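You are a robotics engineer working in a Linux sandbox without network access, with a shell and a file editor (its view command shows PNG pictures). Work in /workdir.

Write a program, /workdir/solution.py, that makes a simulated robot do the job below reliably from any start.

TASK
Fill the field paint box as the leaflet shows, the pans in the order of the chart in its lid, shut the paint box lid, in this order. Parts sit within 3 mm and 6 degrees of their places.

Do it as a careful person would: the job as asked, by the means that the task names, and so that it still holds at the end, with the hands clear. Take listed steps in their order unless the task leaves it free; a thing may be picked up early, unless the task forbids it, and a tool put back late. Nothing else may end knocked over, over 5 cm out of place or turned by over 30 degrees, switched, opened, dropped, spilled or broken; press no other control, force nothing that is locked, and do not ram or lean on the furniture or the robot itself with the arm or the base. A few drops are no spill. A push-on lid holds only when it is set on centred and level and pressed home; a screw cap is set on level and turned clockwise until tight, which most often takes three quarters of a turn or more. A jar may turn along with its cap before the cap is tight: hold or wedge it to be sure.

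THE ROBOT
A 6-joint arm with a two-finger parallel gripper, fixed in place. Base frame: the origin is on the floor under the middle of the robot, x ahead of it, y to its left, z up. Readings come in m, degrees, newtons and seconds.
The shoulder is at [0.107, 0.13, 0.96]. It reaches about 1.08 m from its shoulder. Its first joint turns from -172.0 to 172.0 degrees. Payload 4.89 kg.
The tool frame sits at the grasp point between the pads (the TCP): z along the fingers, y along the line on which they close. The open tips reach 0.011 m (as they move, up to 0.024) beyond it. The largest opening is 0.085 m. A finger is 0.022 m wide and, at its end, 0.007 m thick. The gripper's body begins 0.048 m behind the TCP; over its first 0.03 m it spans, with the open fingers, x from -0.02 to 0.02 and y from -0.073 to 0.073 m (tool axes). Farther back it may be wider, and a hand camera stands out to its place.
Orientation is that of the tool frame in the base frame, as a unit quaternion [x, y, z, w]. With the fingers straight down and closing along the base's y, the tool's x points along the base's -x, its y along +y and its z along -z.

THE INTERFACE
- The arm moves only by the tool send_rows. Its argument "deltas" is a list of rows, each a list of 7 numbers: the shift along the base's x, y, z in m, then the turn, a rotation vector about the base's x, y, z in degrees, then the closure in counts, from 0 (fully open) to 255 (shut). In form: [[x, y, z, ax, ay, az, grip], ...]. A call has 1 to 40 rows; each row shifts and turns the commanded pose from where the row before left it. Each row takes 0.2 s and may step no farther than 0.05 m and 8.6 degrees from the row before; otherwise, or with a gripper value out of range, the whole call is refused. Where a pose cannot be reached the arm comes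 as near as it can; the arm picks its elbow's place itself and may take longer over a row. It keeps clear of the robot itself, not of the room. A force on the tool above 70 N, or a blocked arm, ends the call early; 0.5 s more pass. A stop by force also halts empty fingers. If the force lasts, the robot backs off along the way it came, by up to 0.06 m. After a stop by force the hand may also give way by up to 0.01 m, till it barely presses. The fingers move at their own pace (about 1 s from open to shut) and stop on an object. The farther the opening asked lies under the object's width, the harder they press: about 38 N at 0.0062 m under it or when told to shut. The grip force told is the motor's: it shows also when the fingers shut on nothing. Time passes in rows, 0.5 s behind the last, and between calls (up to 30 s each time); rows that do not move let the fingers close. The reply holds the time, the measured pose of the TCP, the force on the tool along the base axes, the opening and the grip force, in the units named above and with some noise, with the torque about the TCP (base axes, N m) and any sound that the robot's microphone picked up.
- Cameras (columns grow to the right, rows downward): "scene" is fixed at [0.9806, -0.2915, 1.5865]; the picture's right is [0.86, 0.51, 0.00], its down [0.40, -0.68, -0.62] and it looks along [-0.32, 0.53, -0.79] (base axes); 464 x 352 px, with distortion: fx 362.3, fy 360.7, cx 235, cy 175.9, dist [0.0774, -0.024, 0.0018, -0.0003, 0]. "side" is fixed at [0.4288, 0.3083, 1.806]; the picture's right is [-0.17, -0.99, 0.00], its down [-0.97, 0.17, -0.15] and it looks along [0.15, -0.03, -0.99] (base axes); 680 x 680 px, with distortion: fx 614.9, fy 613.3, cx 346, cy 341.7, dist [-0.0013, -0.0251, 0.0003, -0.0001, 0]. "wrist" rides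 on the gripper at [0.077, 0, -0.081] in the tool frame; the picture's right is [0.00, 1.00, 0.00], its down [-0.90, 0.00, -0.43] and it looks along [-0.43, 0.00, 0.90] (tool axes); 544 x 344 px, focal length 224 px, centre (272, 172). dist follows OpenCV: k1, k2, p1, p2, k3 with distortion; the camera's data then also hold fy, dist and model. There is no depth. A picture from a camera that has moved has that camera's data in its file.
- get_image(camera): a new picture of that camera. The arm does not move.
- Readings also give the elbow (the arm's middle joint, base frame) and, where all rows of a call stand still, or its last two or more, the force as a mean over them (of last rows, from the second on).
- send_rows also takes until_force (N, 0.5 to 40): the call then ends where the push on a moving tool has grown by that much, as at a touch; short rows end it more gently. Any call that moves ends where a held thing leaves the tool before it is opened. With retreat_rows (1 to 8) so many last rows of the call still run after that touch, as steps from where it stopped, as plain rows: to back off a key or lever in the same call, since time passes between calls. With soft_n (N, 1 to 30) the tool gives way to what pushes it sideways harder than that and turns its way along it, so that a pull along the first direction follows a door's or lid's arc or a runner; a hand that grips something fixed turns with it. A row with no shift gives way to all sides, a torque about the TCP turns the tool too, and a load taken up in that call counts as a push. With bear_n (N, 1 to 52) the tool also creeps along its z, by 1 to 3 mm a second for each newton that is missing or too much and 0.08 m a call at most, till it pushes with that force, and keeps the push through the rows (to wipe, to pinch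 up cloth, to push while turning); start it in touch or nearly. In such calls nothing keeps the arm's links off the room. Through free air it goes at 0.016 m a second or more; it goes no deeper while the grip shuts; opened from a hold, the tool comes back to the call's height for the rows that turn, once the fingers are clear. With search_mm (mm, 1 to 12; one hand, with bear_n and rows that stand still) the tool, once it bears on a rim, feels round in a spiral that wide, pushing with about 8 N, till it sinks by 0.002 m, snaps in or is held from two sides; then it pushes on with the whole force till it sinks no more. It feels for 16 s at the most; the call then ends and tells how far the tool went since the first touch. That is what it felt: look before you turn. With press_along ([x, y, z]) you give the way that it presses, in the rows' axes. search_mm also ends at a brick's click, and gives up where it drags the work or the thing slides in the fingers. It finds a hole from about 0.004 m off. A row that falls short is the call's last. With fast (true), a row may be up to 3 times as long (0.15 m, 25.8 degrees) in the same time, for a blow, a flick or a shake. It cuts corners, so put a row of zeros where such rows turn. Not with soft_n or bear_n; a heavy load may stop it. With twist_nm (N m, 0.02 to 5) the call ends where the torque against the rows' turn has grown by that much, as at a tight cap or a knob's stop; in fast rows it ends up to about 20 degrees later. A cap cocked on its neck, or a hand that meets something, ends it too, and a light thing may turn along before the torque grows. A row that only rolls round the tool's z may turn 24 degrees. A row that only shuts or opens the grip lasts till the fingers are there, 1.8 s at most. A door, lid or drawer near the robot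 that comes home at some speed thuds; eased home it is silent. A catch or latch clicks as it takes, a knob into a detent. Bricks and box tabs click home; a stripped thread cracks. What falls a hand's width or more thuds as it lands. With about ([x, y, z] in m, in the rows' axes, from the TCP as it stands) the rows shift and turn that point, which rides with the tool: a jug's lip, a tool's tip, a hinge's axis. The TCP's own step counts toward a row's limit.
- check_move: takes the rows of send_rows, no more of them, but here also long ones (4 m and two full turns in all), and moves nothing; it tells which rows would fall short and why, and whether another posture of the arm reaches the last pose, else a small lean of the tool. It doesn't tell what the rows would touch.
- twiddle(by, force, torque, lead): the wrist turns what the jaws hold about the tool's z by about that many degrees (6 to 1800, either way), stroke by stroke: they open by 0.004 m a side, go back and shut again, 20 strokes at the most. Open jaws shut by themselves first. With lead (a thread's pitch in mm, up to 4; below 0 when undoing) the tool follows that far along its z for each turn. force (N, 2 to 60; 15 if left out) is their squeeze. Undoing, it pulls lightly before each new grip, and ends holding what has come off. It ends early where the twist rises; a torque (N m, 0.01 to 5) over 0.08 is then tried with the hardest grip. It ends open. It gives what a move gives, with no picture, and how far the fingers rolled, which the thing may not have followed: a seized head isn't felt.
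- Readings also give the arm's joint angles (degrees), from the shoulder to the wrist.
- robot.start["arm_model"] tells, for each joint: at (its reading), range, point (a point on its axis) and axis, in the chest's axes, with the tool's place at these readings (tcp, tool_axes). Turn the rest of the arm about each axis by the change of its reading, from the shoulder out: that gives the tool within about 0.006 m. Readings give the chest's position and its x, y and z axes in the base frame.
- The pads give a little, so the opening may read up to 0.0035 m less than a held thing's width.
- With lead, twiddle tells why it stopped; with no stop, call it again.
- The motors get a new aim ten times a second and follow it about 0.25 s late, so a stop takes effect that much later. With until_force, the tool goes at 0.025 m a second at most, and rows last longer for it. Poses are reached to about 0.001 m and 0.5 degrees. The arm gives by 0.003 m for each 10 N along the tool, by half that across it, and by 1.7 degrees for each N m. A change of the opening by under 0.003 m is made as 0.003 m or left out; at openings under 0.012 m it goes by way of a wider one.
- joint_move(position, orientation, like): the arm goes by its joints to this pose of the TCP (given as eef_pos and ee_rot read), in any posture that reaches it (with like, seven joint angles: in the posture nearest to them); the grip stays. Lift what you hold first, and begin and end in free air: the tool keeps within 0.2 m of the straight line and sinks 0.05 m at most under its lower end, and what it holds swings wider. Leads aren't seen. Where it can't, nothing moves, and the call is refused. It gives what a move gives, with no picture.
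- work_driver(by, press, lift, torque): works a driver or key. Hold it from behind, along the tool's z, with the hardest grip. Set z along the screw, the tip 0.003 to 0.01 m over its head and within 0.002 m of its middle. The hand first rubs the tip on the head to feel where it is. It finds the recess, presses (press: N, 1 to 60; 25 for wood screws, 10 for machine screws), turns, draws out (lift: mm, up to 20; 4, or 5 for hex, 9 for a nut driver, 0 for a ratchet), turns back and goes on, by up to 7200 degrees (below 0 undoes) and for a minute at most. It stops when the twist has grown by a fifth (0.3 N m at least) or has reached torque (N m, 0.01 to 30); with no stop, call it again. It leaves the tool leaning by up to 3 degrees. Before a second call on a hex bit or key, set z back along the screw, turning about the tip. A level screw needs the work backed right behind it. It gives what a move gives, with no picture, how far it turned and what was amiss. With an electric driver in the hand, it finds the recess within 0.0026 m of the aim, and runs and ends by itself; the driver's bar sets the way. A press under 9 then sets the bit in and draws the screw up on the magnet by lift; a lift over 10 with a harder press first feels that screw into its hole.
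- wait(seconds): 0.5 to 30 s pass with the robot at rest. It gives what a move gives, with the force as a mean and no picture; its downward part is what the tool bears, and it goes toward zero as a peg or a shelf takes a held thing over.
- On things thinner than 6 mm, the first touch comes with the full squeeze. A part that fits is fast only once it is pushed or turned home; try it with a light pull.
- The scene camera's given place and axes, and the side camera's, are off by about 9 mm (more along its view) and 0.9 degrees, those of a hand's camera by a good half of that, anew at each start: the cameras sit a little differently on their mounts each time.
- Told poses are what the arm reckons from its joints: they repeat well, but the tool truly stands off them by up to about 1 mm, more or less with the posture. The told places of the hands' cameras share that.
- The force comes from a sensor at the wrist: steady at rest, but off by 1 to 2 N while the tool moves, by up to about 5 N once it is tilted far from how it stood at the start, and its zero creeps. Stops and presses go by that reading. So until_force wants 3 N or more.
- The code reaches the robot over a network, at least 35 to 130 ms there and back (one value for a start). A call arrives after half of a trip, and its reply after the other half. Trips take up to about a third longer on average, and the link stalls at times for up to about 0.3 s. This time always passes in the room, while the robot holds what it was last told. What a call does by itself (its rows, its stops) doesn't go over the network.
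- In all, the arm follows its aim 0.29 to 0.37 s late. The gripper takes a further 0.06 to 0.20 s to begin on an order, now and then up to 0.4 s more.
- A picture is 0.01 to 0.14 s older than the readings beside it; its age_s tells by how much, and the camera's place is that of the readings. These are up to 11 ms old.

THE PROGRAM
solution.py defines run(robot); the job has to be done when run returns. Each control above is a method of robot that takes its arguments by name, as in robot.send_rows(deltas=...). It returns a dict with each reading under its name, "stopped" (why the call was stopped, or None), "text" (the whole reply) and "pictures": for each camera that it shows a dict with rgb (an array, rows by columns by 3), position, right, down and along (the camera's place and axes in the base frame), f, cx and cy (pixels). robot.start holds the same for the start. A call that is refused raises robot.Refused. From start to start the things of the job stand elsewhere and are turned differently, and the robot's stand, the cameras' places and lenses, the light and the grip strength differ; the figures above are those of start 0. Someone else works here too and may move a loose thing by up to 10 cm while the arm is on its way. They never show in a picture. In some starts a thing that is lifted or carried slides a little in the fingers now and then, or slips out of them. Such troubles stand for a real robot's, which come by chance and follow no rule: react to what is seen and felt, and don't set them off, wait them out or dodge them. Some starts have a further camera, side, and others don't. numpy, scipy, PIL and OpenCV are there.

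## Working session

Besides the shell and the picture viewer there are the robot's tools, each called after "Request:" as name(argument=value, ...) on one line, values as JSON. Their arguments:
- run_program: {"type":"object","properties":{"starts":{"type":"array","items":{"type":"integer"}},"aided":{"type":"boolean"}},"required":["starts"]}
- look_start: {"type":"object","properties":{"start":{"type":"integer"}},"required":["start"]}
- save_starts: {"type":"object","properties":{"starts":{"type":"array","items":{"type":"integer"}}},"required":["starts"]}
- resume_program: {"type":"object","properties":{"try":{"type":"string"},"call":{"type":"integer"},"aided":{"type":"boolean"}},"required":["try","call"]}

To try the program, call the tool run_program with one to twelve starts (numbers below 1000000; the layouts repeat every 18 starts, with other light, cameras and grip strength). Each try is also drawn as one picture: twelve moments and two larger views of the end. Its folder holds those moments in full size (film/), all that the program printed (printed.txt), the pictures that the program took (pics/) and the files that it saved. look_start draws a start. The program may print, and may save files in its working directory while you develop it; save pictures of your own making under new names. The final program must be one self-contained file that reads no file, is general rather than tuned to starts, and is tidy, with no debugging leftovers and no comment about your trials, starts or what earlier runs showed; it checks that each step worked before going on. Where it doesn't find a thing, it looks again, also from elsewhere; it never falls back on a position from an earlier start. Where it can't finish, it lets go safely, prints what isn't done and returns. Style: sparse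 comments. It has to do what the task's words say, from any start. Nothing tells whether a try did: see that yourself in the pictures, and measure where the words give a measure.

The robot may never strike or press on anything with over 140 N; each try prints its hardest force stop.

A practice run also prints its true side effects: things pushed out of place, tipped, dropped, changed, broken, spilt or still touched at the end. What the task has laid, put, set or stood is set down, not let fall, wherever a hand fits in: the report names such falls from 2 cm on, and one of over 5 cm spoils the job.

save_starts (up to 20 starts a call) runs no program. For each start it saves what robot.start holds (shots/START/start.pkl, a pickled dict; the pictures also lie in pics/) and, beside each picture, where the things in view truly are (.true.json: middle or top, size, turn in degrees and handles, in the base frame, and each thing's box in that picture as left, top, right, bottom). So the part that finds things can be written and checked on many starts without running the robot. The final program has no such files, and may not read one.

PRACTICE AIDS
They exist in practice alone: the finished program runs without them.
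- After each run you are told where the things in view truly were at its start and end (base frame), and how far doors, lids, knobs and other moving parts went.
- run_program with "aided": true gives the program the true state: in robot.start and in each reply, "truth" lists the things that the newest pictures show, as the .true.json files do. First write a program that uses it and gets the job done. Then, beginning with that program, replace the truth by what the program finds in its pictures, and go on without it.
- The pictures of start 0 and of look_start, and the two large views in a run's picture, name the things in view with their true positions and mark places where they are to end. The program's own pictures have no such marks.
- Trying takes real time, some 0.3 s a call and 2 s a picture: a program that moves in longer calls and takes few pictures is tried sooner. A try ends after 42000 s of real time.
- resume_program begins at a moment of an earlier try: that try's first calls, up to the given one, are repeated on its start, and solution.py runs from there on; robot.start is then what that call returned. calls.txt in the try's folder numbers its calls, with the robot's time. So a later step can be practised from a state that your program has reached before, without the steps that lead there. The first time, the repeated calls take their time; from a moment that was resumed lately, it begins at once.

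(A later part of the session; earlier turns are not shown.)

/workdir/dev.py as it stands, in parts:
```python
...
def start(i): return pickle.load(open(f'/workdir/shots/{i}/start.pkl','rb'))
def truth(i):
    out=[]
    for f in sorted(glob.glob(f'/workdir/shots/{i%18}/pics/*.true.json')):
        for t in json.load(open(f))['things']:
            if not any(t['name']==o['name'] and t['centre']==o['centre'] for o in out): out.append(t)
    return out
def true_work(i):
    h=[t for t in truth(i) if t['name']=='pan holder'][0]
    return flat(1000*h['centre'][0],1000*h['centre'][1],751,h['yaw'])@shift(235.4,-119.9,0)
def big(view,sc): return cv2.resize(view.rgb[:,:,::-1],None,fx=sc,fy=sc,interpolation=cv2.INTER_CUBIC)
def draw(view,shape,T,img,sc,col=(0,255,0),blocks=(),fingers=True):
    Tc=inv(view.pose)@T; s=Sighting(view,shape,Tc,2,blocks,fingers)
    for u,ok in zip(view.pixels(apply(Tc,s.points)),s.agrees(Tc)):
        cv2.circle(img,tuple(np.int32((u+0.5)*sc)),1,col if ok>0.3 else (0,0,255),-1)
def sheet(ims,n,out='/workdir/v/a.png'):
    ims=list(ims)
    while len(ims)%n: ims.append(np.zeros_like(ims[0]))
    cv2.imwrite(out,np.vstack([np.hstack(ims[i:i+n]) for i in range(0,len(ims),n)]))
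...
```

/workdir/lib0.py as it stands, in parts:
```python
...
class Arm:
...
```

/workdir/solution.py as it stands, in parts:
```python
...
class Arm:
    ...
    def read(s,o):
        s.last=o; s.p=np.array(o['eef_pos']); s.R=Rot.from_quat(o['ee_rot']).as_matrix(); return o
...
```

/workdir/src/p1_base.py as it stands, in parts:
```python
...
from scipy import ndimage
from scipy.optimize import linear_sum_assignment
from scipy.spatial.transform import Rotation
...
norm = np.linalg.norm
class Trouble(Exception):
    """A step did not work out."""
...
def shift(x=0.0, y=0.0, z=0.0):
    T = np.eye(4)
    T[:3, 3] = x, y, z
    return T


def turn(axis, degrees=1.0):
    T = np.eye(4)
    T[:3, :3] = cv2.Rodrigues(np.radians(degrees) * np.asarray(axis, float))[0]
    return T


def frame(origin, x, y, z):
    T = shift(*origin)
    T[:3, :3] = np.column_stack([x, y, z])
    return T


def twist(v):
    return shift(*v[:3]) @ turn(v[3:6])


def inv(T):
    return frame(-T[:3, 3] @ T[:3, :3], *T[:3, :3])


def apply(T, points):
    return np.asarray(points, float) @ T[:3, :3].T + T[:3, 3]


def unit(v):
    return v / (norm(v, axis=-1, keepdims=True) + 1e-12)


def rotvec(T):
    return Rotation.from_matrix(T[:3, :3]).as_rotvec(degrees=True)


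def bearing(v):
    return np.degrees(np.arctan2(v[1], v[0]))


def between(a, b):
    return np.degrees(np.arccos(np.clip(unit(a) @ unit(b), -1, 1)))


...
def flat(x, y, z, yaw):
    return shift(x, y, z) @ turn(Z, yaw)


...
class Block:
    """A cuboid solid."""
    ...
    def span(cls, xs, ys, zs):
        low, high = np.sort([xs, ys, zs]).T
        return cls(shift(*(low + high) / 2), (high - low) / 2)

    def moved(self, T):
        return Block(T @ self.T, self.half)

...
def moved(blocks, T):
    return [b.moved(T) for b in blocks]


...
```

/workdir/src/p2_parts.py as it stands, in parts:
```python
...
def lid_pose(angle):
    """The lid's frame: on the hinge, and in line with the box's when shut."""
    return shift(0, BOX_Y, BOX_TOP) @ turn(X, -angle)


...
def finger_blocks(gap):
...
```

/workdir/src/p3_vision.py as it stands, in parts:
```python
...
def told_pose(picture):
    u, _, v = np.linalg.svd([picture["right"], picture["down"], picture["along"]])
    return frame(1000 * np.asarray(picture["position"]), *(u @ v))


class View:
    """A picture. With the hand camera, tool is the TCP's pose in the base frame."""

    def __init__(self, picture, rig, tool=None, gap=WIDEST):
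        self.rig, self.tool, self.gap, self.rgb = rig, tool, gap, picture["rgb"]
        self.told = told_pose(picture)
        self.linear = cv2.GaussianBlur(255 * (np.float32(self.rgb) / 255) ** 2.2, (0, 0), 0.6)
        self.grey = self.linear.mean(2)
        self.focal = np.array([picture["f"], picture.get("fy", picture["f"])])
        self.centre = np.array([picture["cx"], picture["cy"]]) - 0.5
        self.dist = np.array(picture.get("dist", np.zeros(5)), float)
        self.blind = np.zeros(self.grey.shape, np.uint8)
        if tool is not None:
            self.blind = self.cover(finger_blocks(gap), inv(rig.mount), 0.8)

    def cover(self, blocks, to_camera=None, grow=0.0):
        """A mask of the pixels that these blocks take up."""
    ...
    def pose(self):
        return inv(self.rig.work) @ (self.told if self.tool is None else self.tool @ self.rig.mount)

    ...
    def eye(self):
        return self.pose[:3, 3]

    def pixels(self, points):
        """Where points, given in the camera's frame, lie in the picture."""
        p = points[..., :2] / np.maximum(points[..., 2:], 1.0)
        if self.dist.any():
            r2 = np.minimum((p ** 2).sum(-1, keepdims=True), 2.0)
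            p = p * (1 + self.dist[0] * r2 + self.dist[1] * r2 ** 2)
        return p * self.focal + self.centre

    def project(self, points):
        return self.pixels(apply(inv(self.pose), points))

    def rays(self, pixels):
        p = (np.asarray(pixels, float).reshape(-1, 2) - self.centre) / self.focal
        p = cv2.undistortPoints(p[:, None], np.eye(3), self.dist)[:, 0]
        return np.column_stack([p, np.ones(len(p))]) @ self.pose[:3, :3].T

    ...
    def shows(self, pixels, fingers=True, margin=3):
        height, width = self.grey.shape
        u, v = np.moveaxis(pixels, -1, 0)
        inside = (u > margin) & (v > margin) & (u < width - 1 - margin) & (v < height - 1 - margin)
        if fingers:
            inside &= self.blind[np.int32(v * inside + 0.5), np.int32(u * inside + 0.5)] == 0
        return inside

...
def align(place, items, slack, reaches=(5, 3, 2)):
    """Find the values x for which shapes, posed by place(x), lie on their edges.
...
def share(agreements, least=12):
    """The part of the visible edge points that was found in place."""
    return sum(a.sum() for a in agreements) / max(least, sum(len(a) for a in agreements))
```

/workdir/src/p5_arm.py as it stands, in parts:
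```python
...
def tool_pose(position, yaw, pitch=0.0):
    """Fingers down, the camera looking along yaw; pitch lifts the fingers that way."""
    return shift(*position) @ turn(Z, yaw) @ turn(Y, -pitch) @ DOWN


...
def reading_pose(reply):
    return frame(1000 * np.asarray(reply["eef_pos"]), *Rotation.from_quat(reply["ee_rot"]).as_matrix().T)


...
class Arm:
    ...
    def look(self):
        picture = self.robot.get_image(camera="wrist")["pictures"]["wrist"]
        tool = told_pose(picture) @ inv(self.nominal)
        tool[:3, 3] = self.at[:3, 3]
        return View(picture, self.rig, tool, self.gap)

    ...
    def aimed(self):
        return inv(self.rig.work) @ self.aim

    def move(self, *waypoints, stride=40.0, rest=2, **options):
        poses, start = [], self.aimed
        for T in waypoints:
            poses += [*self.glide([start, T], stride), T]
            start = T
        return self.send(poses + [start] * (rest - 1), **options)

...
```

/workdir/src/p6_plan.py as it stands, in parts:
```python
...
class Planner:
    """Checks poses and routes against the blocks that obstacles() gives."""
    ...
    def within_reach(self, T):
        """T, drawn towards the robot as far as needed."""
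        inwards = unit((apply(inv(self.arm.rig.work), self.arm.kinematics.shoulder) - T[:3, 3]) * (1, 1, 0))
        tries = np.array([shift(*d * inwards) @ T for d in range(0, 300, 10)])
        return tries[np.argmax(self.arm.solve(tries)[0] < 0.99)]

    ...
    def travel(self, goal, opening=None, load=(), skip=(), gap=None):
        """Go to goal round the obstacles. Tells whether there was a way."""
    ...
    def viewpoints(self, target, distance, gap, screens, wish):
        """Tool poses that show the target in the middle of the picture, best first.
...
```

View /workdir/v/wrists.png

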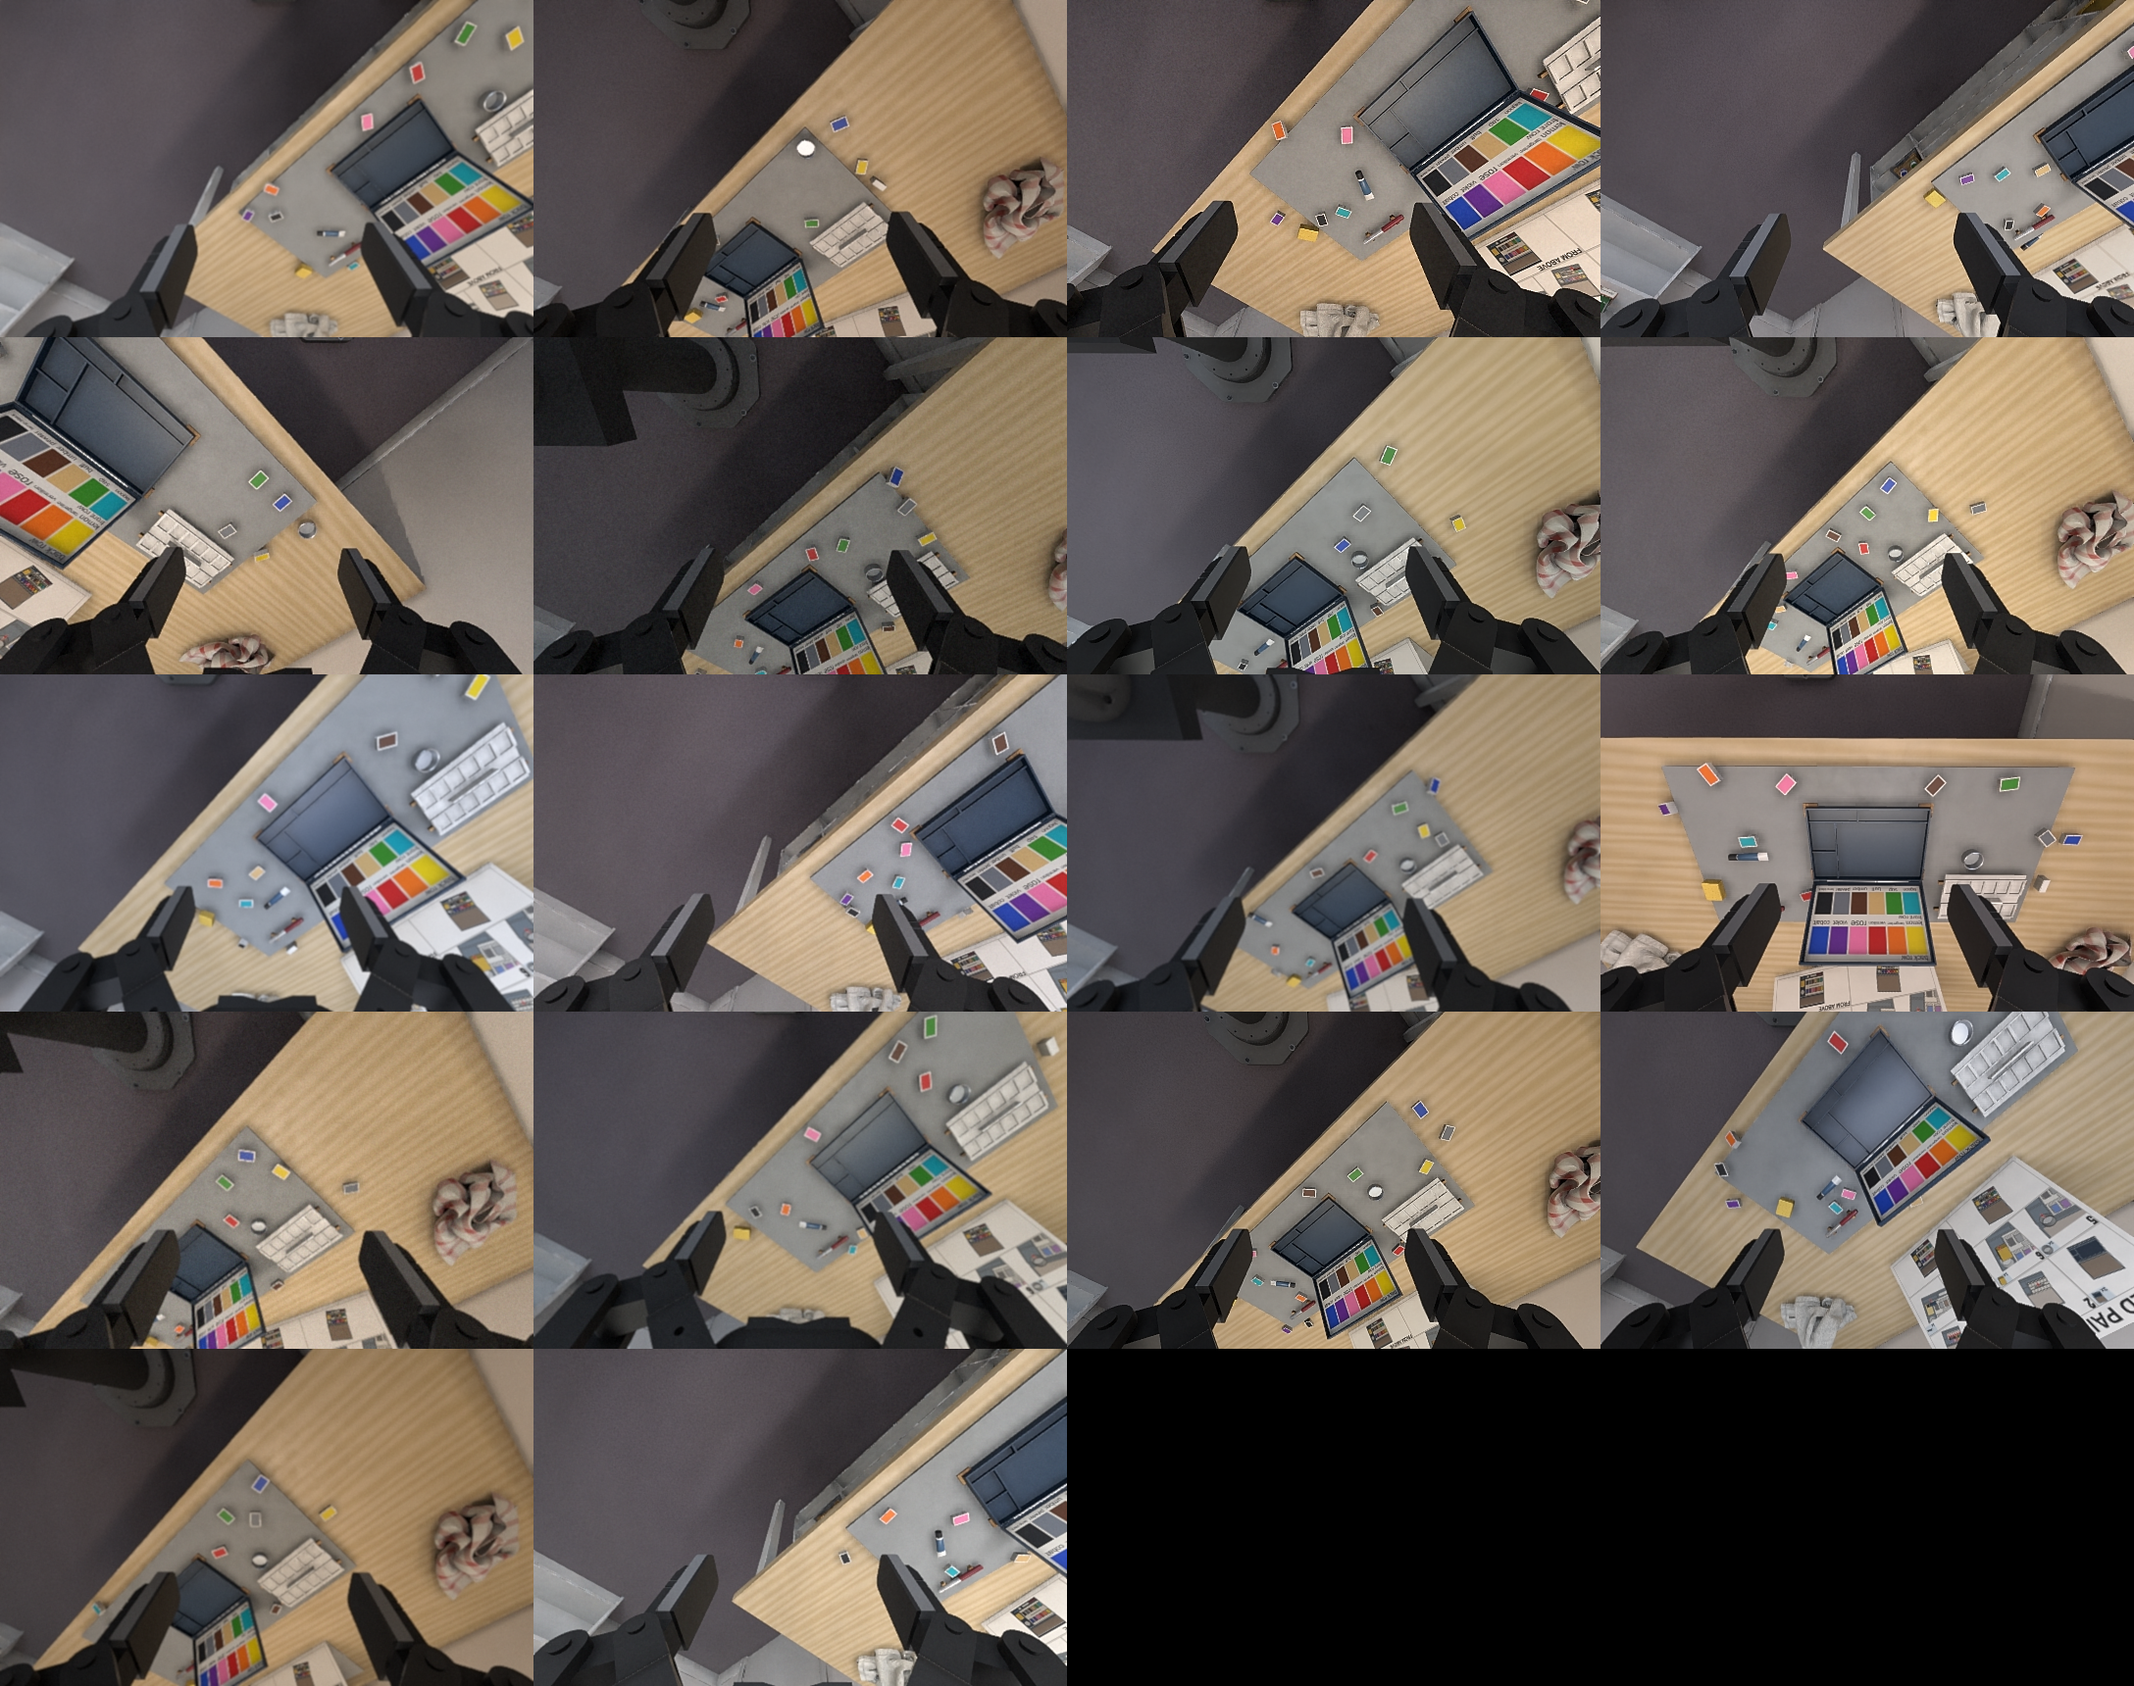

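```bash
cd /workdir && cat > src/p4_find.py <<'EOF'


# ---------------------------------------------------------------- finding things

def patches(view, smallest=18, largest=14000):
    """The four-cornered areas of even colour, as corners in the picture."""
    smooth = cv2.GaussianBlur(np.float32(view.rgb), (0, 0), 0.7)
    slope = np.sqrt(sum((cv2.Sobel(smooth, -1, *d, scale=0.125) ** 2).sum(2) for d in ((1, 0), (0, 1))))
    quads = []
    for level in (4, 6.5, 10, 16):
        seeds = cv2.connectedComponents(np.uint8(slope < level), connectivity=4)[1]
        seeds[np.bincount(seeds.ravel())[seeds] < 5] = 0
        labels = cv2.watershed(np.uint8(smooth), seeds)
        areas = np.bincount(np.maximum(labels, 0).ravel())
        for label, box in enumerate(ndimage.find_objects(np.maximum(labels, 0)), 1):
            if not smallest < areas[label] < largest:
                continue
            v, u = np.nonzero(labels[box] == label)
            inside = np.column_stack([u + box[1].start, v + box[0].start])
            hull = cv2.convexHull(np.float32(inside))
            if len(hull) < 4 or not view.shows(inside.mean(0)):
                continue
            quad = cv2.approxPolyN(hull, 4).reshape(-1, 2).astype(float)
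            if len(quad) == 4 and areas[label] > 0.8 * cv2.contourArea(np.float32(quad)):
                if not any(norm(quad[:, None] - q, axis=2).min(1).max() < 2 for q in quads):
                    quads.append(quad)
    return np.reshape(quads, (-1, 4, 2))


def spot_box(view):
    """The box's pose, from the grid of swatches in its open lid, or None."""
    quads = patches(view, 50)
    centres, areas = quads.mean(1), np.array([cv2.contourArea(q) for q in np.float32(quads)])
    if len(quads) < 8:
        return None
    colours = view.rgb[tuple(np.int32(centres[:, ::-1].T))].astype(float)
    vivid = np.flatnonzero(np.ptp(colours, axis=1) > 0.35 * colours.max(1))
    swatches, rays = apply(lid_pose(LID_OPEN), SWATCHES), view.rays(centres)
    downs = rays / -rays[:, 2:]
    best, matched, guess = 6.0, None, None
    for a, b in itertools.permutations(vivid, 2):
        apart = norm(centres[a] - centres[b]) / np.sqrt(areas[a])
        if not (0.6 < apart < 2 and 0.6 < areas[a] / areas[b] < 1.7) or max(rays[[a, b], 2]) > -0.1:
            continue
        step = downs[b] - downs[a]
        depth = (SWATCHES[1, 0] - SWATCHES[0, 0]) / norm(step)
        for k in (0, 1, 2, 3, 4, 6, 7, 8, 9, 10):
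            T = flat(*view.eye + depth * downs[a], bearing(step)) @ shift(*-swatches[k])
            off = norm(view.project(apply(T, swatches))[:, None] - centres, axis=2) / np.sqrt(areas[a])
            off[:, abs(np.log(areas / areas[a])) > 1.1] = 9
            score = np.exp(-(off.min(1) / 0.45) ** 2).sum()
            if score > best and 120 < depth < 700:
                best, guess, matched = score, T, (off.min(1) < 0.5, off.argmin(1))
    if guess is None:
        return None
    keep, which = matched
    fit = least_squares(lambda x: (view.project(apply(guess @ flat(*x), swatches[keep]))
                                   - centres[which[keep]]).ravel(), np.zeros(4), loss="soft_l1")
    guess, camera = guess @ flat(*fit.x), inv(view.pose)
    x, found = align(lambda x: [camera @ guess @ flat(*x) @ lid_pose(LID_OPEN)], [(view, LID)], [9, 9, 9, 4], (3, 2))
    return guess @ flat(*x) if share(found, 100) > 0.6 else None
EOF
sed -i 's/from scipy.optimize import linear_sum_assignment/from scipy.optimize import least_squares, linear_sum_assignment/' src/p1_base.py
cat >> dev.py <<'EOF'
class FakeRobot:
    def __init__(s,st): s.start=st
def start_view(i):
    s=start(i); arm=Arm(FakeRobot(s))
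    return arm,View(s['pictures']['wrist'],arm.rig,arm.at,arm.gap)
EOF
python - <<'EOF'
from dev import *
ims=[]
for i in range(18):
    arm,v=start_view(i); t=time.time(); q=patches(v); t1=time.time(); T=spot_box(v)
    print(i,len(q),round(t1-t,2),round(time.time()-t1,2),None if T is None else ((inv(true_work(i))@T)[:3,3],rotvec(inv(true_work(i))@T)[2].round(1)))
    im=big(v,1.5)
    for k in q: cv2.polylines(im,[np.int32((k+.5)*1.5)],True,(0,255,0),1)
    ims.append(im)
sheet([ims[k] for k in (0,5,8,10,11,13)],2)
EOF
```

```text
0 242 0.42 0.38 (array([-5.94,  7.15,  3.26]), np.float64(0.7))
1 359 0.75 0.49 (array([-0.25, -2.04,  3.3 ]), np.float64(0.3))
2 473 1.03 0.93 (array([-6.1 , -7.72,  7.69]), np.float64(-0.6))
3 275 0.36 0.22 None
4 404 0.71 0.61 (array([ 1.61,  2.82, -5.03]), np.float64(-0.5))
5 286 0.51 0.25 (array([-1.58,  3.56, -2.76]), np.float64(-0.3))
6 345 0.67 0.53 (array([6.37, 2.66, 0.49]), np.float64(0.6))
7 463 1.15 0.86 (array([ 5.53,  6.77, -2.32]), np.float64(0.4))
8 282 0.49 0.28 (array([ 3.9 ,  8.72, -9.87]), np.float64(-0.1))
9 349 0.49 0.33 (array([2.59, 2.08, 1.54]), np.float64(-0.3))
10 175 0.27 0.2 (array([ 9.96,  6.39, -4.04]), np.float64(-0.5))
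11 344 0.54 0.56 (array([ 0.57, -2.43,  5.24]), np.float64(-0.3))
12 389 0.64 0.44 (array([0.19, 3.23, 9.41]), np.float64(0.0))
13 296 0.45 0.29 (array([-35.13,   2.84, -12.93]), np.float64(-0.3))
14 370 0.63 0.54 (array([6.89, 2.46, 0.24]), np.float64(0.4))
15 493 0.98 0.63 (array([10.48,  2.71, -3.63]), np.float64(0.1))
16 219 0.26 0.32 (array([7.78, 9.69, 5.09]), np.float64(0.2))
17 355 0.51 0.3 None
```

View /workdir/v/a.png

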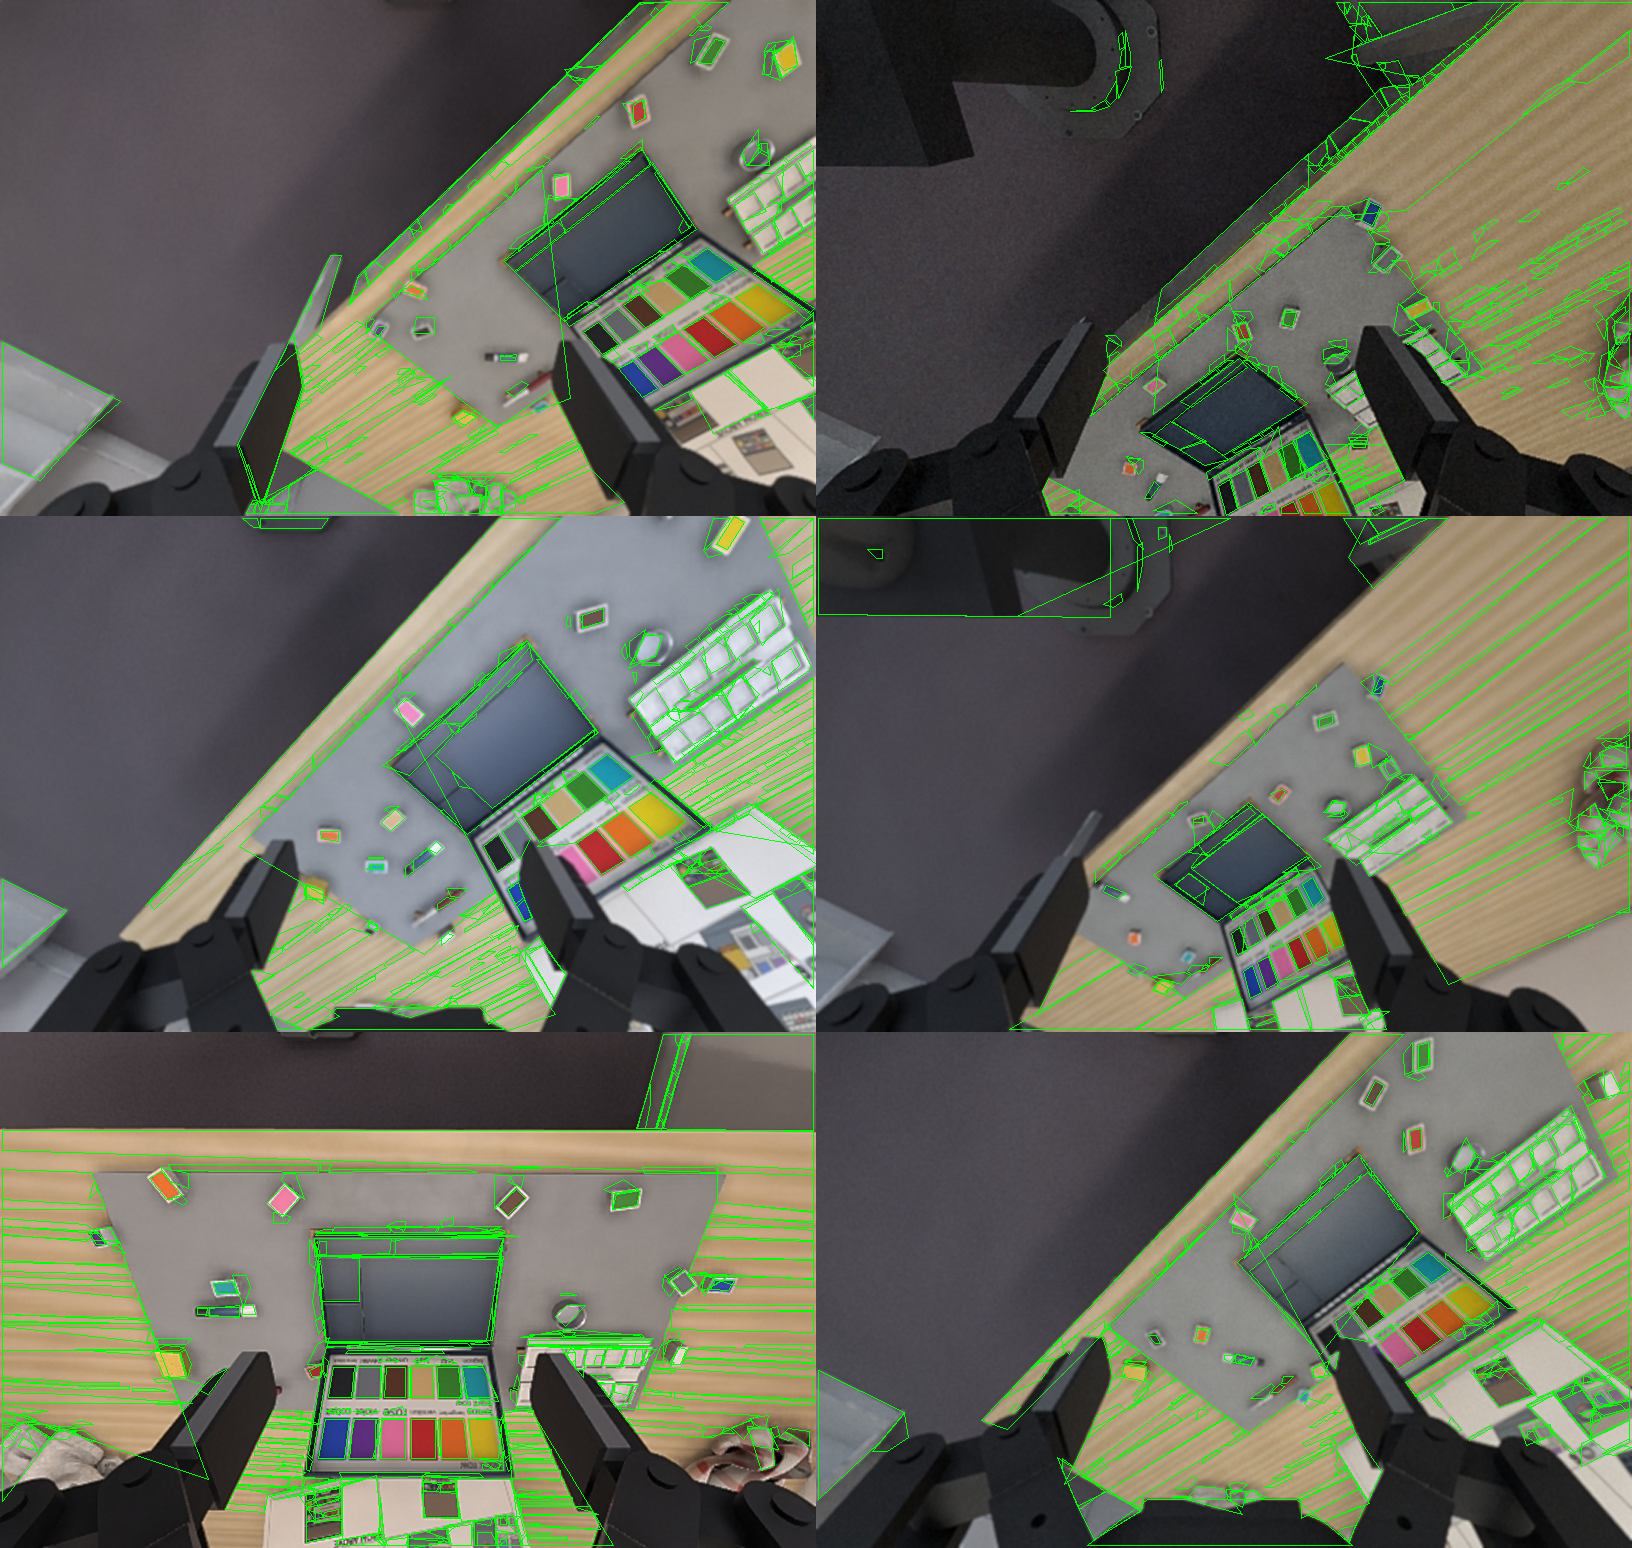

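```bash
cd /workdir && ls src && python - <<'EOF'
from dev import *
for i in range(18):
    arm,v=start_view(i); m=arm.nominal
    print(i,m[:3,3].round(1),round(between(m[:3,2],Z),1),v.focal,v.dist.any(),v.rgb.shape)
EOF
```

```text
p1_base.py
p2_parts.py
p3_vision.py
p4_find.py
p5_arm.py
p6_plan.py
0 [ 76.3  -0.1 -80.9] 25.5 [223.9 223.9] False (344, 544, 3)
1 [ 76.6  -1.1 -80.7] 25.5 [223.9 223.9] False (344, 544, 3)
2 [ 76.9   0.7 -81. ] 25.5 [223.9 223.9] False (344, 544, 3)
3 [ 78.    0.  -80.8] 25.5 [223.9 223.9] False (344, 544, 3)
4 [ 76.2  -1.3 -80.6] 25.4 [223.9 223.9] False (344, 544, 3)
5 [ 75.7  -0.1 -80.9] 25.4 [223.9 223.9] False (344, 544, 3)
6 [ 77.4  -0.1 -81. ] 25.4 [223.9 223.9] False (344, 544, 3)
7 [ 76.1   0.4 -81. ] 25.4 [223.9 223.9] False (344, 544, 3)
8 [ 77.6   1.  -81. ] 25.5 [223.9 223.9] False (344, 544, 3)
9 [ 76.7   1.1 -80.7] 25.5 [223.9 223.9] False (344, 544, 3)
10 [ 77.1   0.6 -81. ] 25.4 [223.9 223.9] False (344, 544, 3)
11 [ 76.2   0.6 -80.8] 25.5 [223.9 223.9] False (344, 544, 3)
12 [ 77.3   0.9 -81. ] 25.5 [223.9 223.9] False (344, 544, 3)
13 [ 77.2  -0.8 -81.1] 25.5 [223.9 223.9] False (344, 544, 3)
14 [ 77.6   1.  -80.9] 25.6 [223.9 223.9] False (344, 544, 3)
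15 [ 76.    0.5 -81.2] 25.4 [223.9 223.9] False (344, 544, 3)
16 [ 76.6   0.8 -81. ] 25.5 [223.9 223.9] False (344, 544, 3)
17 [ 76.8  -1.  -81.1] 25.4 [223.9 223.9] False (344, 544, 3)
```

```bash
cd /workdir && python - <<'EOF'
s=open('src/p4_find.py').read()
s=s.replace("""    keep, which = matched
""","""    keep, which = matched
    if not keep.reshape(2, 6).any(0).all():
        return None
""")
s+='''

def calibrate(rig, views, boxes):
    """Fit the camera's mount and the work frame to views of the box; gives the lid's angle."""
    slack = np.array([8, 8, 8, 1, 1, 1, 20, 20, 20, 3, 3])
    spotted = [(v, v.project(apply(T @ lid_pose(LID_OPEN), SWATCHES))) for v, T in zip(views, boxes) if T is not None]

    def poses(x, angle):
        box = [inv(twist(x[:6])) @ inv(v.pose) @ flat(*x[6:10]) for v in views]
        return box + [T @ lid_pose(angle + x[10]) for T in box]

    def adopt(x):
        rig.mount, rig.work = rig.mount @ twist(x[:6]), rig.work @ flat(*x[6:10])

    def errors(x):
        lids = dict(zip(views, poses(x, LID_OPEN)[len(views):]))
        return np.concatenate([(v.pixels(apply(lids[v], SWATCHES)) - at).ravel() for v, at in spotted] + [x / slack])

    x = least_squares(errors, np.zeros(11), loss="soft_l1").x
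    adopt(x)
    angle = LID_OPEN + x[10]
    for reaches in ((4, 3, 2), (2, 2)):
        for v in views:
            v.mask_fingers()
        x, found = align(lambda x: poses(x, angle), [(v, s) for s in (BOX, LID) for v in views], slack, reaches)
        adopt(x)
        angle += x[10]
    if share(found[len(views):]) < 0.6:
        raise Trouble("the views of the box do not agree")
    return angle
'''
open('src/p4_find.py','w').write(s)
s=open('src/p3_vision.py').read()
s=s.replace("""        self.blind = np.zeros(self.grey.shape, np.uint8)
        if tool is not None:
            self.blind = self.cover(finger_blocks(gap), inv(rig.mount), 0.8)
""","""        self.mask_fingers()

    def mask_fingers(self):
        self.blind = self.cover(finger_blocks(self.gap) + HAND_BODY[:1], inv(self.rig.mount), 0.8)
""")
s=s.replace('''    """A picture. With the hand camera, tool is the TCP's pose in the base frame."""

    def __init__(self, picture, rig, tool=None, gap=WIDEST):''','''    """A picture of the hand camera; tool is the TCP's pose in the base frame."""

    def __init__(self, picture, rig, tool, gap):''')
s=s.replace("        self.told = told_pose(picture)\n","")
s=s.replace("""        self.focal = np.array([picture["f"], picture.get("fy", picture["f"])])
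""","""        self.focal = picture["f"]
""").replace("""        self.dist = np.array(picture.get("dist", np.zeros(5)), float)
""","")
s=s.replace("(self.told if self.tool is None else self.tool @ self.rig.mount)","self.tool @ self.rig.mount")
s=s.replace("""        p = points[..., :2] / np.maximum(points[..., 2:], 1.0)
        if self.dist.any():
            r2 = np.minimum((p ** 2).sum(-1, keepdims=True), 2.0)
            p = p * (1 + self.dist[0] * r2 + self.dist[1] * r2 ** 2)
        return p * self.focal + self.centre
""","""        return points[..., :2] / np.maximum(points[..., 2:], 1.0) * self.focal + self.centre
""").replace("""        p = cv2.undistortPoints(p[:, None], np.eye(3), self.dist)[:, 0]
""","")
open('src/p3_vision.py','w').write(s)
EOF
cat > src/p7_bench.py <<'EOF'


# ---------------------------------------------------------------- the work place

MAT_THICK = 11.0
HIGH, USUAL_HEIGHT = 1100.0, 760.0
SURVEY = [(0, -110), (-270, -80), (-290, 130), (-60, 190), (60, 190), (290, 130), (270, -80)]


class Bench:
    """What is known of the work place, and the looking that keeps it up to date."""

    def __init__(self, arm):
        self.arm, self.plan = arm, Planner(arm, self.obstacles)
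        self.box, self.lid_angle = np.eye(4), LID_OPEN
        self.mat = Block.span((-345, 345), (-150, 200), (-MAT_THICK, 0))
        self.leaflet = Block.span((-300, 300), (0, 40), (0, 310)).moved(shift(0, 265, -MAT_THICK) @ turn(X, -31))
        self.things = []

    def lid_blocks(self):
        return moved(LID.blocks, self.box @ lid_pose(self.lid_angle))

    def screens(self):
        return [*self.lid_blocks(), self.leaflet]

    def obstacles(self, skip=()):
        blocks = [Block.span((-900, 900), (-900, 900), (-200, -MAT_THICK)), self.mat, self.leaflet]
        blocks += moved(BOX.blocks, self.box) + self.lid_blocks()
        return blocks + [b for t in self.things if t not in skip for b in t.blocks()]

    def look_at(self, target, distance, wish, opening=WIDEST):
        for pose in itertools.islice(self.plan.viewpoints(np.array(target, float), distance, opening,
                                                          self.screens(), wish), 6):
            if self.plan.travel(pose, opening):
                return self.arm.look()
        return None

    def find_box(self):
        """Look from high up, first to where the scene camera points."""
        arm = self.arm
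        scene = told_pose(arm.robot.start["pictures"]["scene"])
        aim = scene[:3, 3] + scene[:3, 2] * (USUAL_HEIGHT - scene[2, 3]) / scene[2, 2] - arm.kinematics.shoulder
        for aside, farther in itertools.product((0, 20, -20, 45, -45, 75, -75), (0, 150, -120)):
            yaw = bearing(aim) + aside
            out = np.clip(norm(aim[:2]) + farther - 90, 350, 750) * turn(Z, yaw)[:2, 0]
            arm.move(shift(z=max(0, HIGH - arm.aimed[2, 3])) @ arm.aimed,
                     tool_pose((*arm.kinematics.shoulder[:2] + out, HIGH), yaw))
            view = arm.look()
            box = spot_box(view)
            if box is not None:
                arm.rig.work = box
                return view
        raise Trouble("the paint box was not found")

    def measure_box(self):
        arm, views = self.arm, [self.find_box()]
        for yaw, pitch, distance in ((90, 25, 250), (45, 10, 270), (5, -8, 270), (90, -15, 270), (135, 10, 270),
                                     (175, -8, 270), (90, 5, 230)):
            T = tool_pose((0, 0, 0), yaw, pitch)
            camera = T @ arm.rig.mount
            T = shift(*np.array([0, 70, 50]) - distance * camera[:3, 2] - camera[:3, 3]) @ T
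            if self.plan.travel(self.plan.within_reach(T)):
                views.append(arm.look())
        self.lid_angle = calibrate(arm.rig, views, [spot_box(v) for v in views])
        return views

    def survey(self, targets, distance=270):
        views = [self.look_at((x, y, 0), distance, lambda d: 0.8 * between(d, Z)) for x, y in targets]
        return [v for v in views if v is not None]
EOF
mkdir -p devsrc; cat > devsrc/rec.py <<'EOF'


# ---- dev recorder
import pickle as _pickle, time as _time, traceback as _tb
np.set_printoptions(precision=2, suppress=True, linewidth=170)
_LOG = {"calls": [], "views": [], "tag": ""}
_look = Arm.look


def _look_and_keep(self):
    v = _look(self)
    v.index = len(_LOG["views"])
    _LOG["views"].append(dict(call=len(_LOG["calls"]) - 1, tool=v.tool, gap=v.gap, tag=_LOG["tag"],
                              work=self.rig.work, mount=self.rig.mount))
    _LOG["rig"] = self.rig
    return v


Arm.look = _look_and_keep


class _Recorder:
    def __init__(self, robot):
        self._robot, self.start, self.Refused = robot, robot.start, robot.Refused
        _LOG["start"] = robot.start

    def __getattr__(self, name):
        def call(**kw):
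            reply = getattr(self._robot, name)(**kw)
            _LOG["calls"].append((name, kw, reply))
            return reply
        return call


_run = run


def run(robot):
    t = _time.process_time()
    try:
        _run(_Recorder(robot))
    except Exception:
        print(_tb.format_exc()[-900:])
    finally:
        rig = _LOG.pop("rig", None)
        if rig:
            _LOG["work"], _LOG["mount"] = rig.work, rig.mount
        _pickle.dump(_LOG, open("log.pkl", "wb"))
        print("cpu", round(_time.process_time() - t), "calls", len(_LOG["calls"]), "views", len(_LOG["views"]))
EOF
cat > devsrc/collect.py <<'EOF'


def known_truth(arm):
    out = []
    for r in [_LOG["start"]] + [c[2] for c in _LOG["calls"]]:
        for t in r.get("truth") or []:
            if not any(t["name"] == o["name"] and norm(np.subtract(t["centre"], o["centre"])) < 0.012 for o in out):
                out.append(t)
    return out


def run(robot):
    arm = Arm(robot)
    bench = Bench(arm)
    _LOG["tag"] = "cal"
    views = bench.measure_box()
    print("work", arm.rig.work[:3, 3], rotvec(arm.rig.work)[2].round(2), "lid", round(bench.lid_angle, 2),
          "mount", (inv(arm.nominal) @ arm.rig.mount)[:3, 3], rotvec(inv(arm.nominal) @ arm.rig.mount))
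    _LOG["tag"] = "survey"
    bench.survey(SURVEY)
    things = known_truth(arm)
    _LOG["things"] = things
    ps = [apply(inv(arm.rig.work), 1000 * np.array(t["centre"])) for t in things]
    for i in np.argsort([(bearing(p - (0, 100, 0)) - 90) % 360 for p in ps])[::-1]:
        _LOG["tag"] = f"close{i}"
        d = 200 if "holder" in things[i]["name"] else 150
        a = bench.look_at(ps[i], d, lambda d: 0)
        if a is None:
            print("no view", things[i]["name"], ps[i]); continue
        first = unit(a.eye - ps[i])
        b = bench.look_at(ps[i], d, lambda d: 3 * max(0, 32 - between(d, first)))
        if b is None or between(b.eye - ps[i], first) < 25:
            print("poor second view", things[i]["name"], ps[i], b and between(b.eye - ps[i], first))
EOF
cat > build.sh <<'EOF'
#!/bin/bash
# build.sh            -> final solution.py
# build.sh dev [main] -> with recorder (and another run())
cd /workdir; cat src/p*.py > solution.py
if [ "$1" = dev ]; then shift; for m in "$@"; do cat devsrc/$m.py >> solution.py; done; cat devsrc/rec.py >> solution.py; fi
python -c "import ast;ast.parse(open('solution.py').read())"; wc -l solution.py
EOF
chmod +x build.sh; ./build.sh dev collect
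cat > sim.py <<'EOF'
"""Kinematics-only stand-in, for checking motion code without pictures."""
from dev import *
class Dry:
    Refused=RuntimeError
    def __init__(s,i):
        s.start=start(i); s.T=reading_pose(s.start); s.rows=0; s.gap=0.085; s.nominal=inv(s.T)@told_pose(s.start['pictures']['wrist'])
    def send_rows(s,deltas,**k):
        assert len(deltas)<=40
        for r in deltas:
            assert norm(r[:3])<=0.05 and norm(r[3:6])<=8.6,r
            p=s.T[:3,3]+1000*np.array(r[:3]); s.T=turn(r[3:6])@s.T; s.T[:3,3]=p; s.rows+=1; s.gap=0.085*(1-r[6]/255)
        return dict(eef_pos=s.T[:3,3]/1000,ee_rot=Rotation.from_matrix(s.T[:3,:3]).as_quat(),finger_gap=s.gap,contact_force=[0,0,0],stopped=None,text='')
    def get_image(s,camera):
        C=s.T@s.nominal; p=dict(s.start['pictures']['wrist'],position=C[:3,3]/1000,right=C[:3,0],down=C[:3,1],along=C[:3,2])
        return dict(pictures={'wrist':p})
if __name__=='__main__':
  for i in map(int,sys.argv[1:]):
    r=Dry(i); arm=Arm(r); b=Bench(arm); arm.rig.work=true_work(i); t=time.time()
    vs=b.survey(SURVEY); print(i,len(vs),r.rows,round(time.time()-t,1),[tuple(map(int,v.eye)) for v in vs])
    for th in truth(i):
        p=apply(inv(arm.rig.work),1000*np.array(th['centre'])); t=time.time(); n=r.rows
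        a=b.look_at(p,150,lambda d:0)
        if a is None: print('none',p); continue
        f=unit(a.eye-p); c=b.look_at(p,150,lambda d:3*max(0,32-between(d,f)))
        if c is None or between(c.eye-p,f)<25 or time.time()-t>2 or norm(a.eye-p)>160 or between(f,Z)>40: print('  ',th['name'],p.round(),round(norm(a.eye-p)),round(between(f,Z)),c and (round(norm(c.eye-p)),round(between(c.eye-p,f))),r.rows-n,round(time.time()-t,1))
EOF
python sim.py 0 1 4 11
```

```text
949 solution.py
0 7 60 2.9 [(-6, -134, 268), (-263, -104, 268), (-283, 105, 268), (-46, 167, 268), (78, 172, 268), (320, 17, 243), (276, -104, 268)]
   paint pan [-96. 170.   6.] 150 49 (187, 33) 29 2.5
1 7 72 1.9 [(-25, -110, 268), (-292, -92, 268), (-312, 117, 268), (-111, 241, 260), (59, 215, 268), (296, 155, 268), (282, -57, 268)]
   paint pan [ 14. 207.   3.] 188 16 (188, 0) 39 0.7
   paint pan [221. 198.   6.] 150 50 (150, 55) 56 0.7
   paint pan [ 66. 234.  -5.] 240 6 (240, 3) 24 0.7
4 7 56 1.7 [(12, -132, 268), (-248, -92, 268), (-268, 117, 268), (-38, 177, 268), (81, 177, 268), (307, 111, 268), (287, -98, 268)]
   paint pan [ 37. 184.   6.] 187 37 (188, 35) 78 1.2
11 7 52 1.8 [(0, -135, 268), (-257, -102, 268), (-231, 29, 243), (-23, 127, 260), (72, 167, 268), (296, 105, 268), (276, -104, 268)]
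   paint pan [124. 115.   6.] 150 49 (150, 47) 38 2.0
   paint pan [ 135. -113.    6.] 150 25 (150, 35) 34 4.1
   paint pan [-25. 171.   6.] 187 5 (188, 43) 56 0.9
```

Request:
run_program(starts=[0,2], aided=true)

```text
start 0: the program ran to its end; ended at 149 s after 94 calls; force stops 0; side effects: none; picture: runs/007_start0/film.png
truly, at the start (base frame, m): pan holder middle [0.578, 0.479, 0.768], turned -45.0 degrees; paint pan middle [0.435, 0.383, 0.757], turned 130.0 degrees; paint pan middle [0.726, -0.029, 0.757], turned -24.0 degrees; paint pan middle [0.486, 0.233, 0.757], turned -62.0 degrees; paint pan middle [0.574, 0.16, 0.757], turned -75.0 degrees; paint pan middle [0.799, -0.086, 0.757], turned 61.0 degrees; paint pan middle [0.356, 0.385, 0.757], turned -9.0 degrees; paint pan middle [0.989, 0.202, 0.746], turned -135.0 degrees; paint pan middle [0.427, 0.297, 0.757], turned 72.0 degrees; paint pan middle [0.945, 0.269, 0.746], turned -46.0 degrees; paint pan middle [0.712, 0.416, 0.757], turned -56.0 degrees; paint pan middle [0.485, 0.619, 0.746], turned 37.0 degrees; paint pan middle [0.803, -0.018, 0.757], turned -157.0 degrees; travel brush middle [0.931, 0.168, 0.762], turned -45.0 degrees; gouache tube middle [0.863, 0.123, 0.757], turned -96.0 degrees; small sponge middle [1.002, 0.061, 0.755], turned 62.0 degrees
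truly, at the end (base frame, m): pan holder middle [0.578, 0.479, 0.768], turned -45.0 degrees; paint pan middle [0.435, 0.383, 0.757], turned 130.0 degrees; paint pan middle [0.726, -0.029, 0.757], turned -24.0 degrees; paint pan middle [0.486, 0.233, 0.757], turned -62.0 degrees; paint pan middle [0.574, 0.16, 0.757], turned -75.0 degrees; paint pan middle [0.799, -0.086, 0.757], turned 61.0 degrees; paint pan middle [0.356, 0.385, 0.757], turned -9.0 degrees; paint pan middle [0.989, 0.202, 0.746], turned -135.0 degrees; paint pan middle [0.427, 0.297, 0.757], turned 72.0 degrees; paint pan middle [0.945, 0.269, 0.746], turned -46.0 degrees; paint pan middle [0.712, 0.416, 0.757], turned -56.0 degrees; paint pan middle [0.485, 0.619, 0.746], turned 37.0 degrees; paint pan middle [0.803, -0.018, 0.757], turned -157.0 degrees; travel brush middle [0.931, 0.168, 0.762], turned -45.0 degrees; gouache tube middle [0.863, 0.123, 0.757], turned -96.0 degrees; small sponge middle [1.002, 0.061, 0.755], turned 62.0 degrees
work [659.51 228.08 751.35] -45.21 lid 114.93 mount [-5.18 -5.95  3.43] [-0.2  -0.34  0.88]
cpu 17 calls 94 views 47

start 2: the program ran to its end; ended at 24 s after 16 calls; force stops 0; side effects: none; picture: runs/007_start2/film.png
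truly, at the start (base frame, m): pan holder middle [0.436, 0.62, 0.768], turned -45.0 degrees; paint pan middle [0.226, 0.626, 0.746], turned -150.0 degrees; paint pan middle [0.569, 0.102, 0.752], turned 112.0 degrees; paint pan middle [0.506, 0.534, 0.757], turned 164.0 degrees; paint pan middle [0.573, 0.223, 0.757], turned -87.0 degrees; paint pan middle [0.771, 0.075, 0.746], turned 55.0 degrees; paint pan middle [0.164, 0.585, 0.746], turned 176.0 degrees; paint pan middle [0.742, 0.221, 0.757], turned 157.0 degrees; paint pan middle [0.325, 0.477, 0.757], turned -90.0 degrees; paint pan middle [0.741, 0.482, 0.746], turned -138.0 degrees; paint pan middle [0.363, 0.546, 0.757], turned 74.0 degrees; paint pan middle [0.763, 0.175, 0.757], turned 105.0 degrees; travel brush middle [0.79, 0.309, 0.762], turned -45.0 degrees; gouache tube middle [0.681, 0.262, 0.757], turned -156.0 degrees; small sponge middle [0.812, 0.141, 0.748], turned -15.0 degrees; water cup middle [0.235, 0.517, 0.76], turned -109.0 degrees
truly, at the end (base frame, m): pan holder middle [0.436, 0.62, 0.768], turned -45.0 degrees; paint pan middle [0.226, 0.626, 0.746], turned -150.0 degrees; paint pan middle [0.569, 0.102, 0.752], turned 112.0 degrees; paint pan middle [0.506, 0.534, 0.757], turned 164.0 degrees; paint pan middle [0.573, 0.223, 0.757], turned -87.0 degrees; paint pan middle [0.771, 0.075, 0.746], turned 55.0 degrees; paint pan middle [0.164, 0.585, 0.746], turned 176.0 degrees; paint pan middle [0.742, 0.221, 0.757], turned 157.0 degrees; paint pan middle [0.325, 0.477, 0.757], turned -90.0 degrees; paint pan middle [0.741, 0.482, 0.746], turned -138.0 degrees; paint pan middle [0.363, 0.546, 0.757], turned 74.0 degrees; paint pan middle [0.763, 0.175, 0.757], turned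 105.0 degrees; travel brush middle [0.79, 0.309, 0.762], turned -45.0 degrees; gouache tube middle [0.681, 0.262, 0.757], turned -156.0 degrees; small sponge middle [0.812, 0.141, 0.748], turned -15.0 degrees; water cup middle [0.235, 0.517, 0.76], turned -109.0 degrees
Traceback (most recent call last):
  File "solution.py", line 941, in run
    _run(_Recorder(robot))
    ~~~~^^^^^^^^^^^^^^^^^^
  File "solution.py", line 883, in run
    views = bench.measure_box()
  File "solution.py", line 862, in measure_box
    self.lid_angle = calibrate(arm.rig, views, [spot_box(v) for v in views])
                     ~~~~~~~~~^^^^^^^^^^^^^^^^^^^^^^^^^^^^^^^^^^^^^^^^^^^^^^
  File "solution.py", line 544, in calibrate
    raise Trouble("the views of the box do not agree")
<run_path>.Trouble: the views of the box do not agree

cpu 8 calls 16 views 8
```

```bash
cd /workdir && cat >> dev.py <<'EOF'
def last(i,k=-1): return sorted(glob.glob(f'/workdir/runs/*_start{i}/log.pkl'))[k]
def load(path,final=True):
    L=pickle.load(open(path if str(path).endswith('.pkl') else glob.glob(f'/workdir/runs/{path}*/log.pkl')[0],'rb'))
    arm=Arm(FakeRobot(L['start'])); rig=arm.rig
    if final: rig.work,rig.mount=L['work'],L['mount']
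    V=[]
    for k,d in enumerate(L['views']):
        v=View(L['calls'][d['call']][2]['pictures']['wrist'],rig,d['tool'],d['gap']); v.tag=d['tag']; v.index=k; v.call=d['call']+1; V.append(v)
    return L,arm,V
EOF
python - <<'EOF'
from dev import *
L,arm,V=load(last(2),False); arm.rig.work=L['views'][1]['work']
B=[spot_box(v) for v in V]
for T in B: print(None if T is None else (T[:3,3],rotvec(T)[2].round(1)))
try: a=calibrate(arm.rig,V,B)
except Exception as e: print(e); a=115
print((inv(arm.nominal)@arm.rig.mount)[:3,3],rotvec(inv(arm.nominal)@arm.rig.mount))
ims=[]
for v in V:
    im=big(v,1); draw(v,BOX,np.eye(4),im,1); draw(v,LID,lid_pose(a),im,1); ims.append(im)
sheet(ims,3)
EOF
```

```text
(array([0., 0., 0.]), np.float64(0.0))
(array([65.31, -0.29, -6.02]), np.float64(-0.2))
(array([57.91,  1.69, -3.1 ]), np.float64(0.2))
(array([54.55,  7.19,  0.44]), np.float64(0.3))
(array([66.38,  2.89,  1.14]), np.float64(0.2))
(array([72.99,  5.51, -2.58]), np.float64(0.2))
(array([72.77, 13.74,  1.02]), np.float64(0.4))
(array([66.29,  1.09, -2.14]), np.float64(0.1))
the views of the box do not agree
[29.92  8.64 13.35] [-0.04 -6.2   8.09]
```

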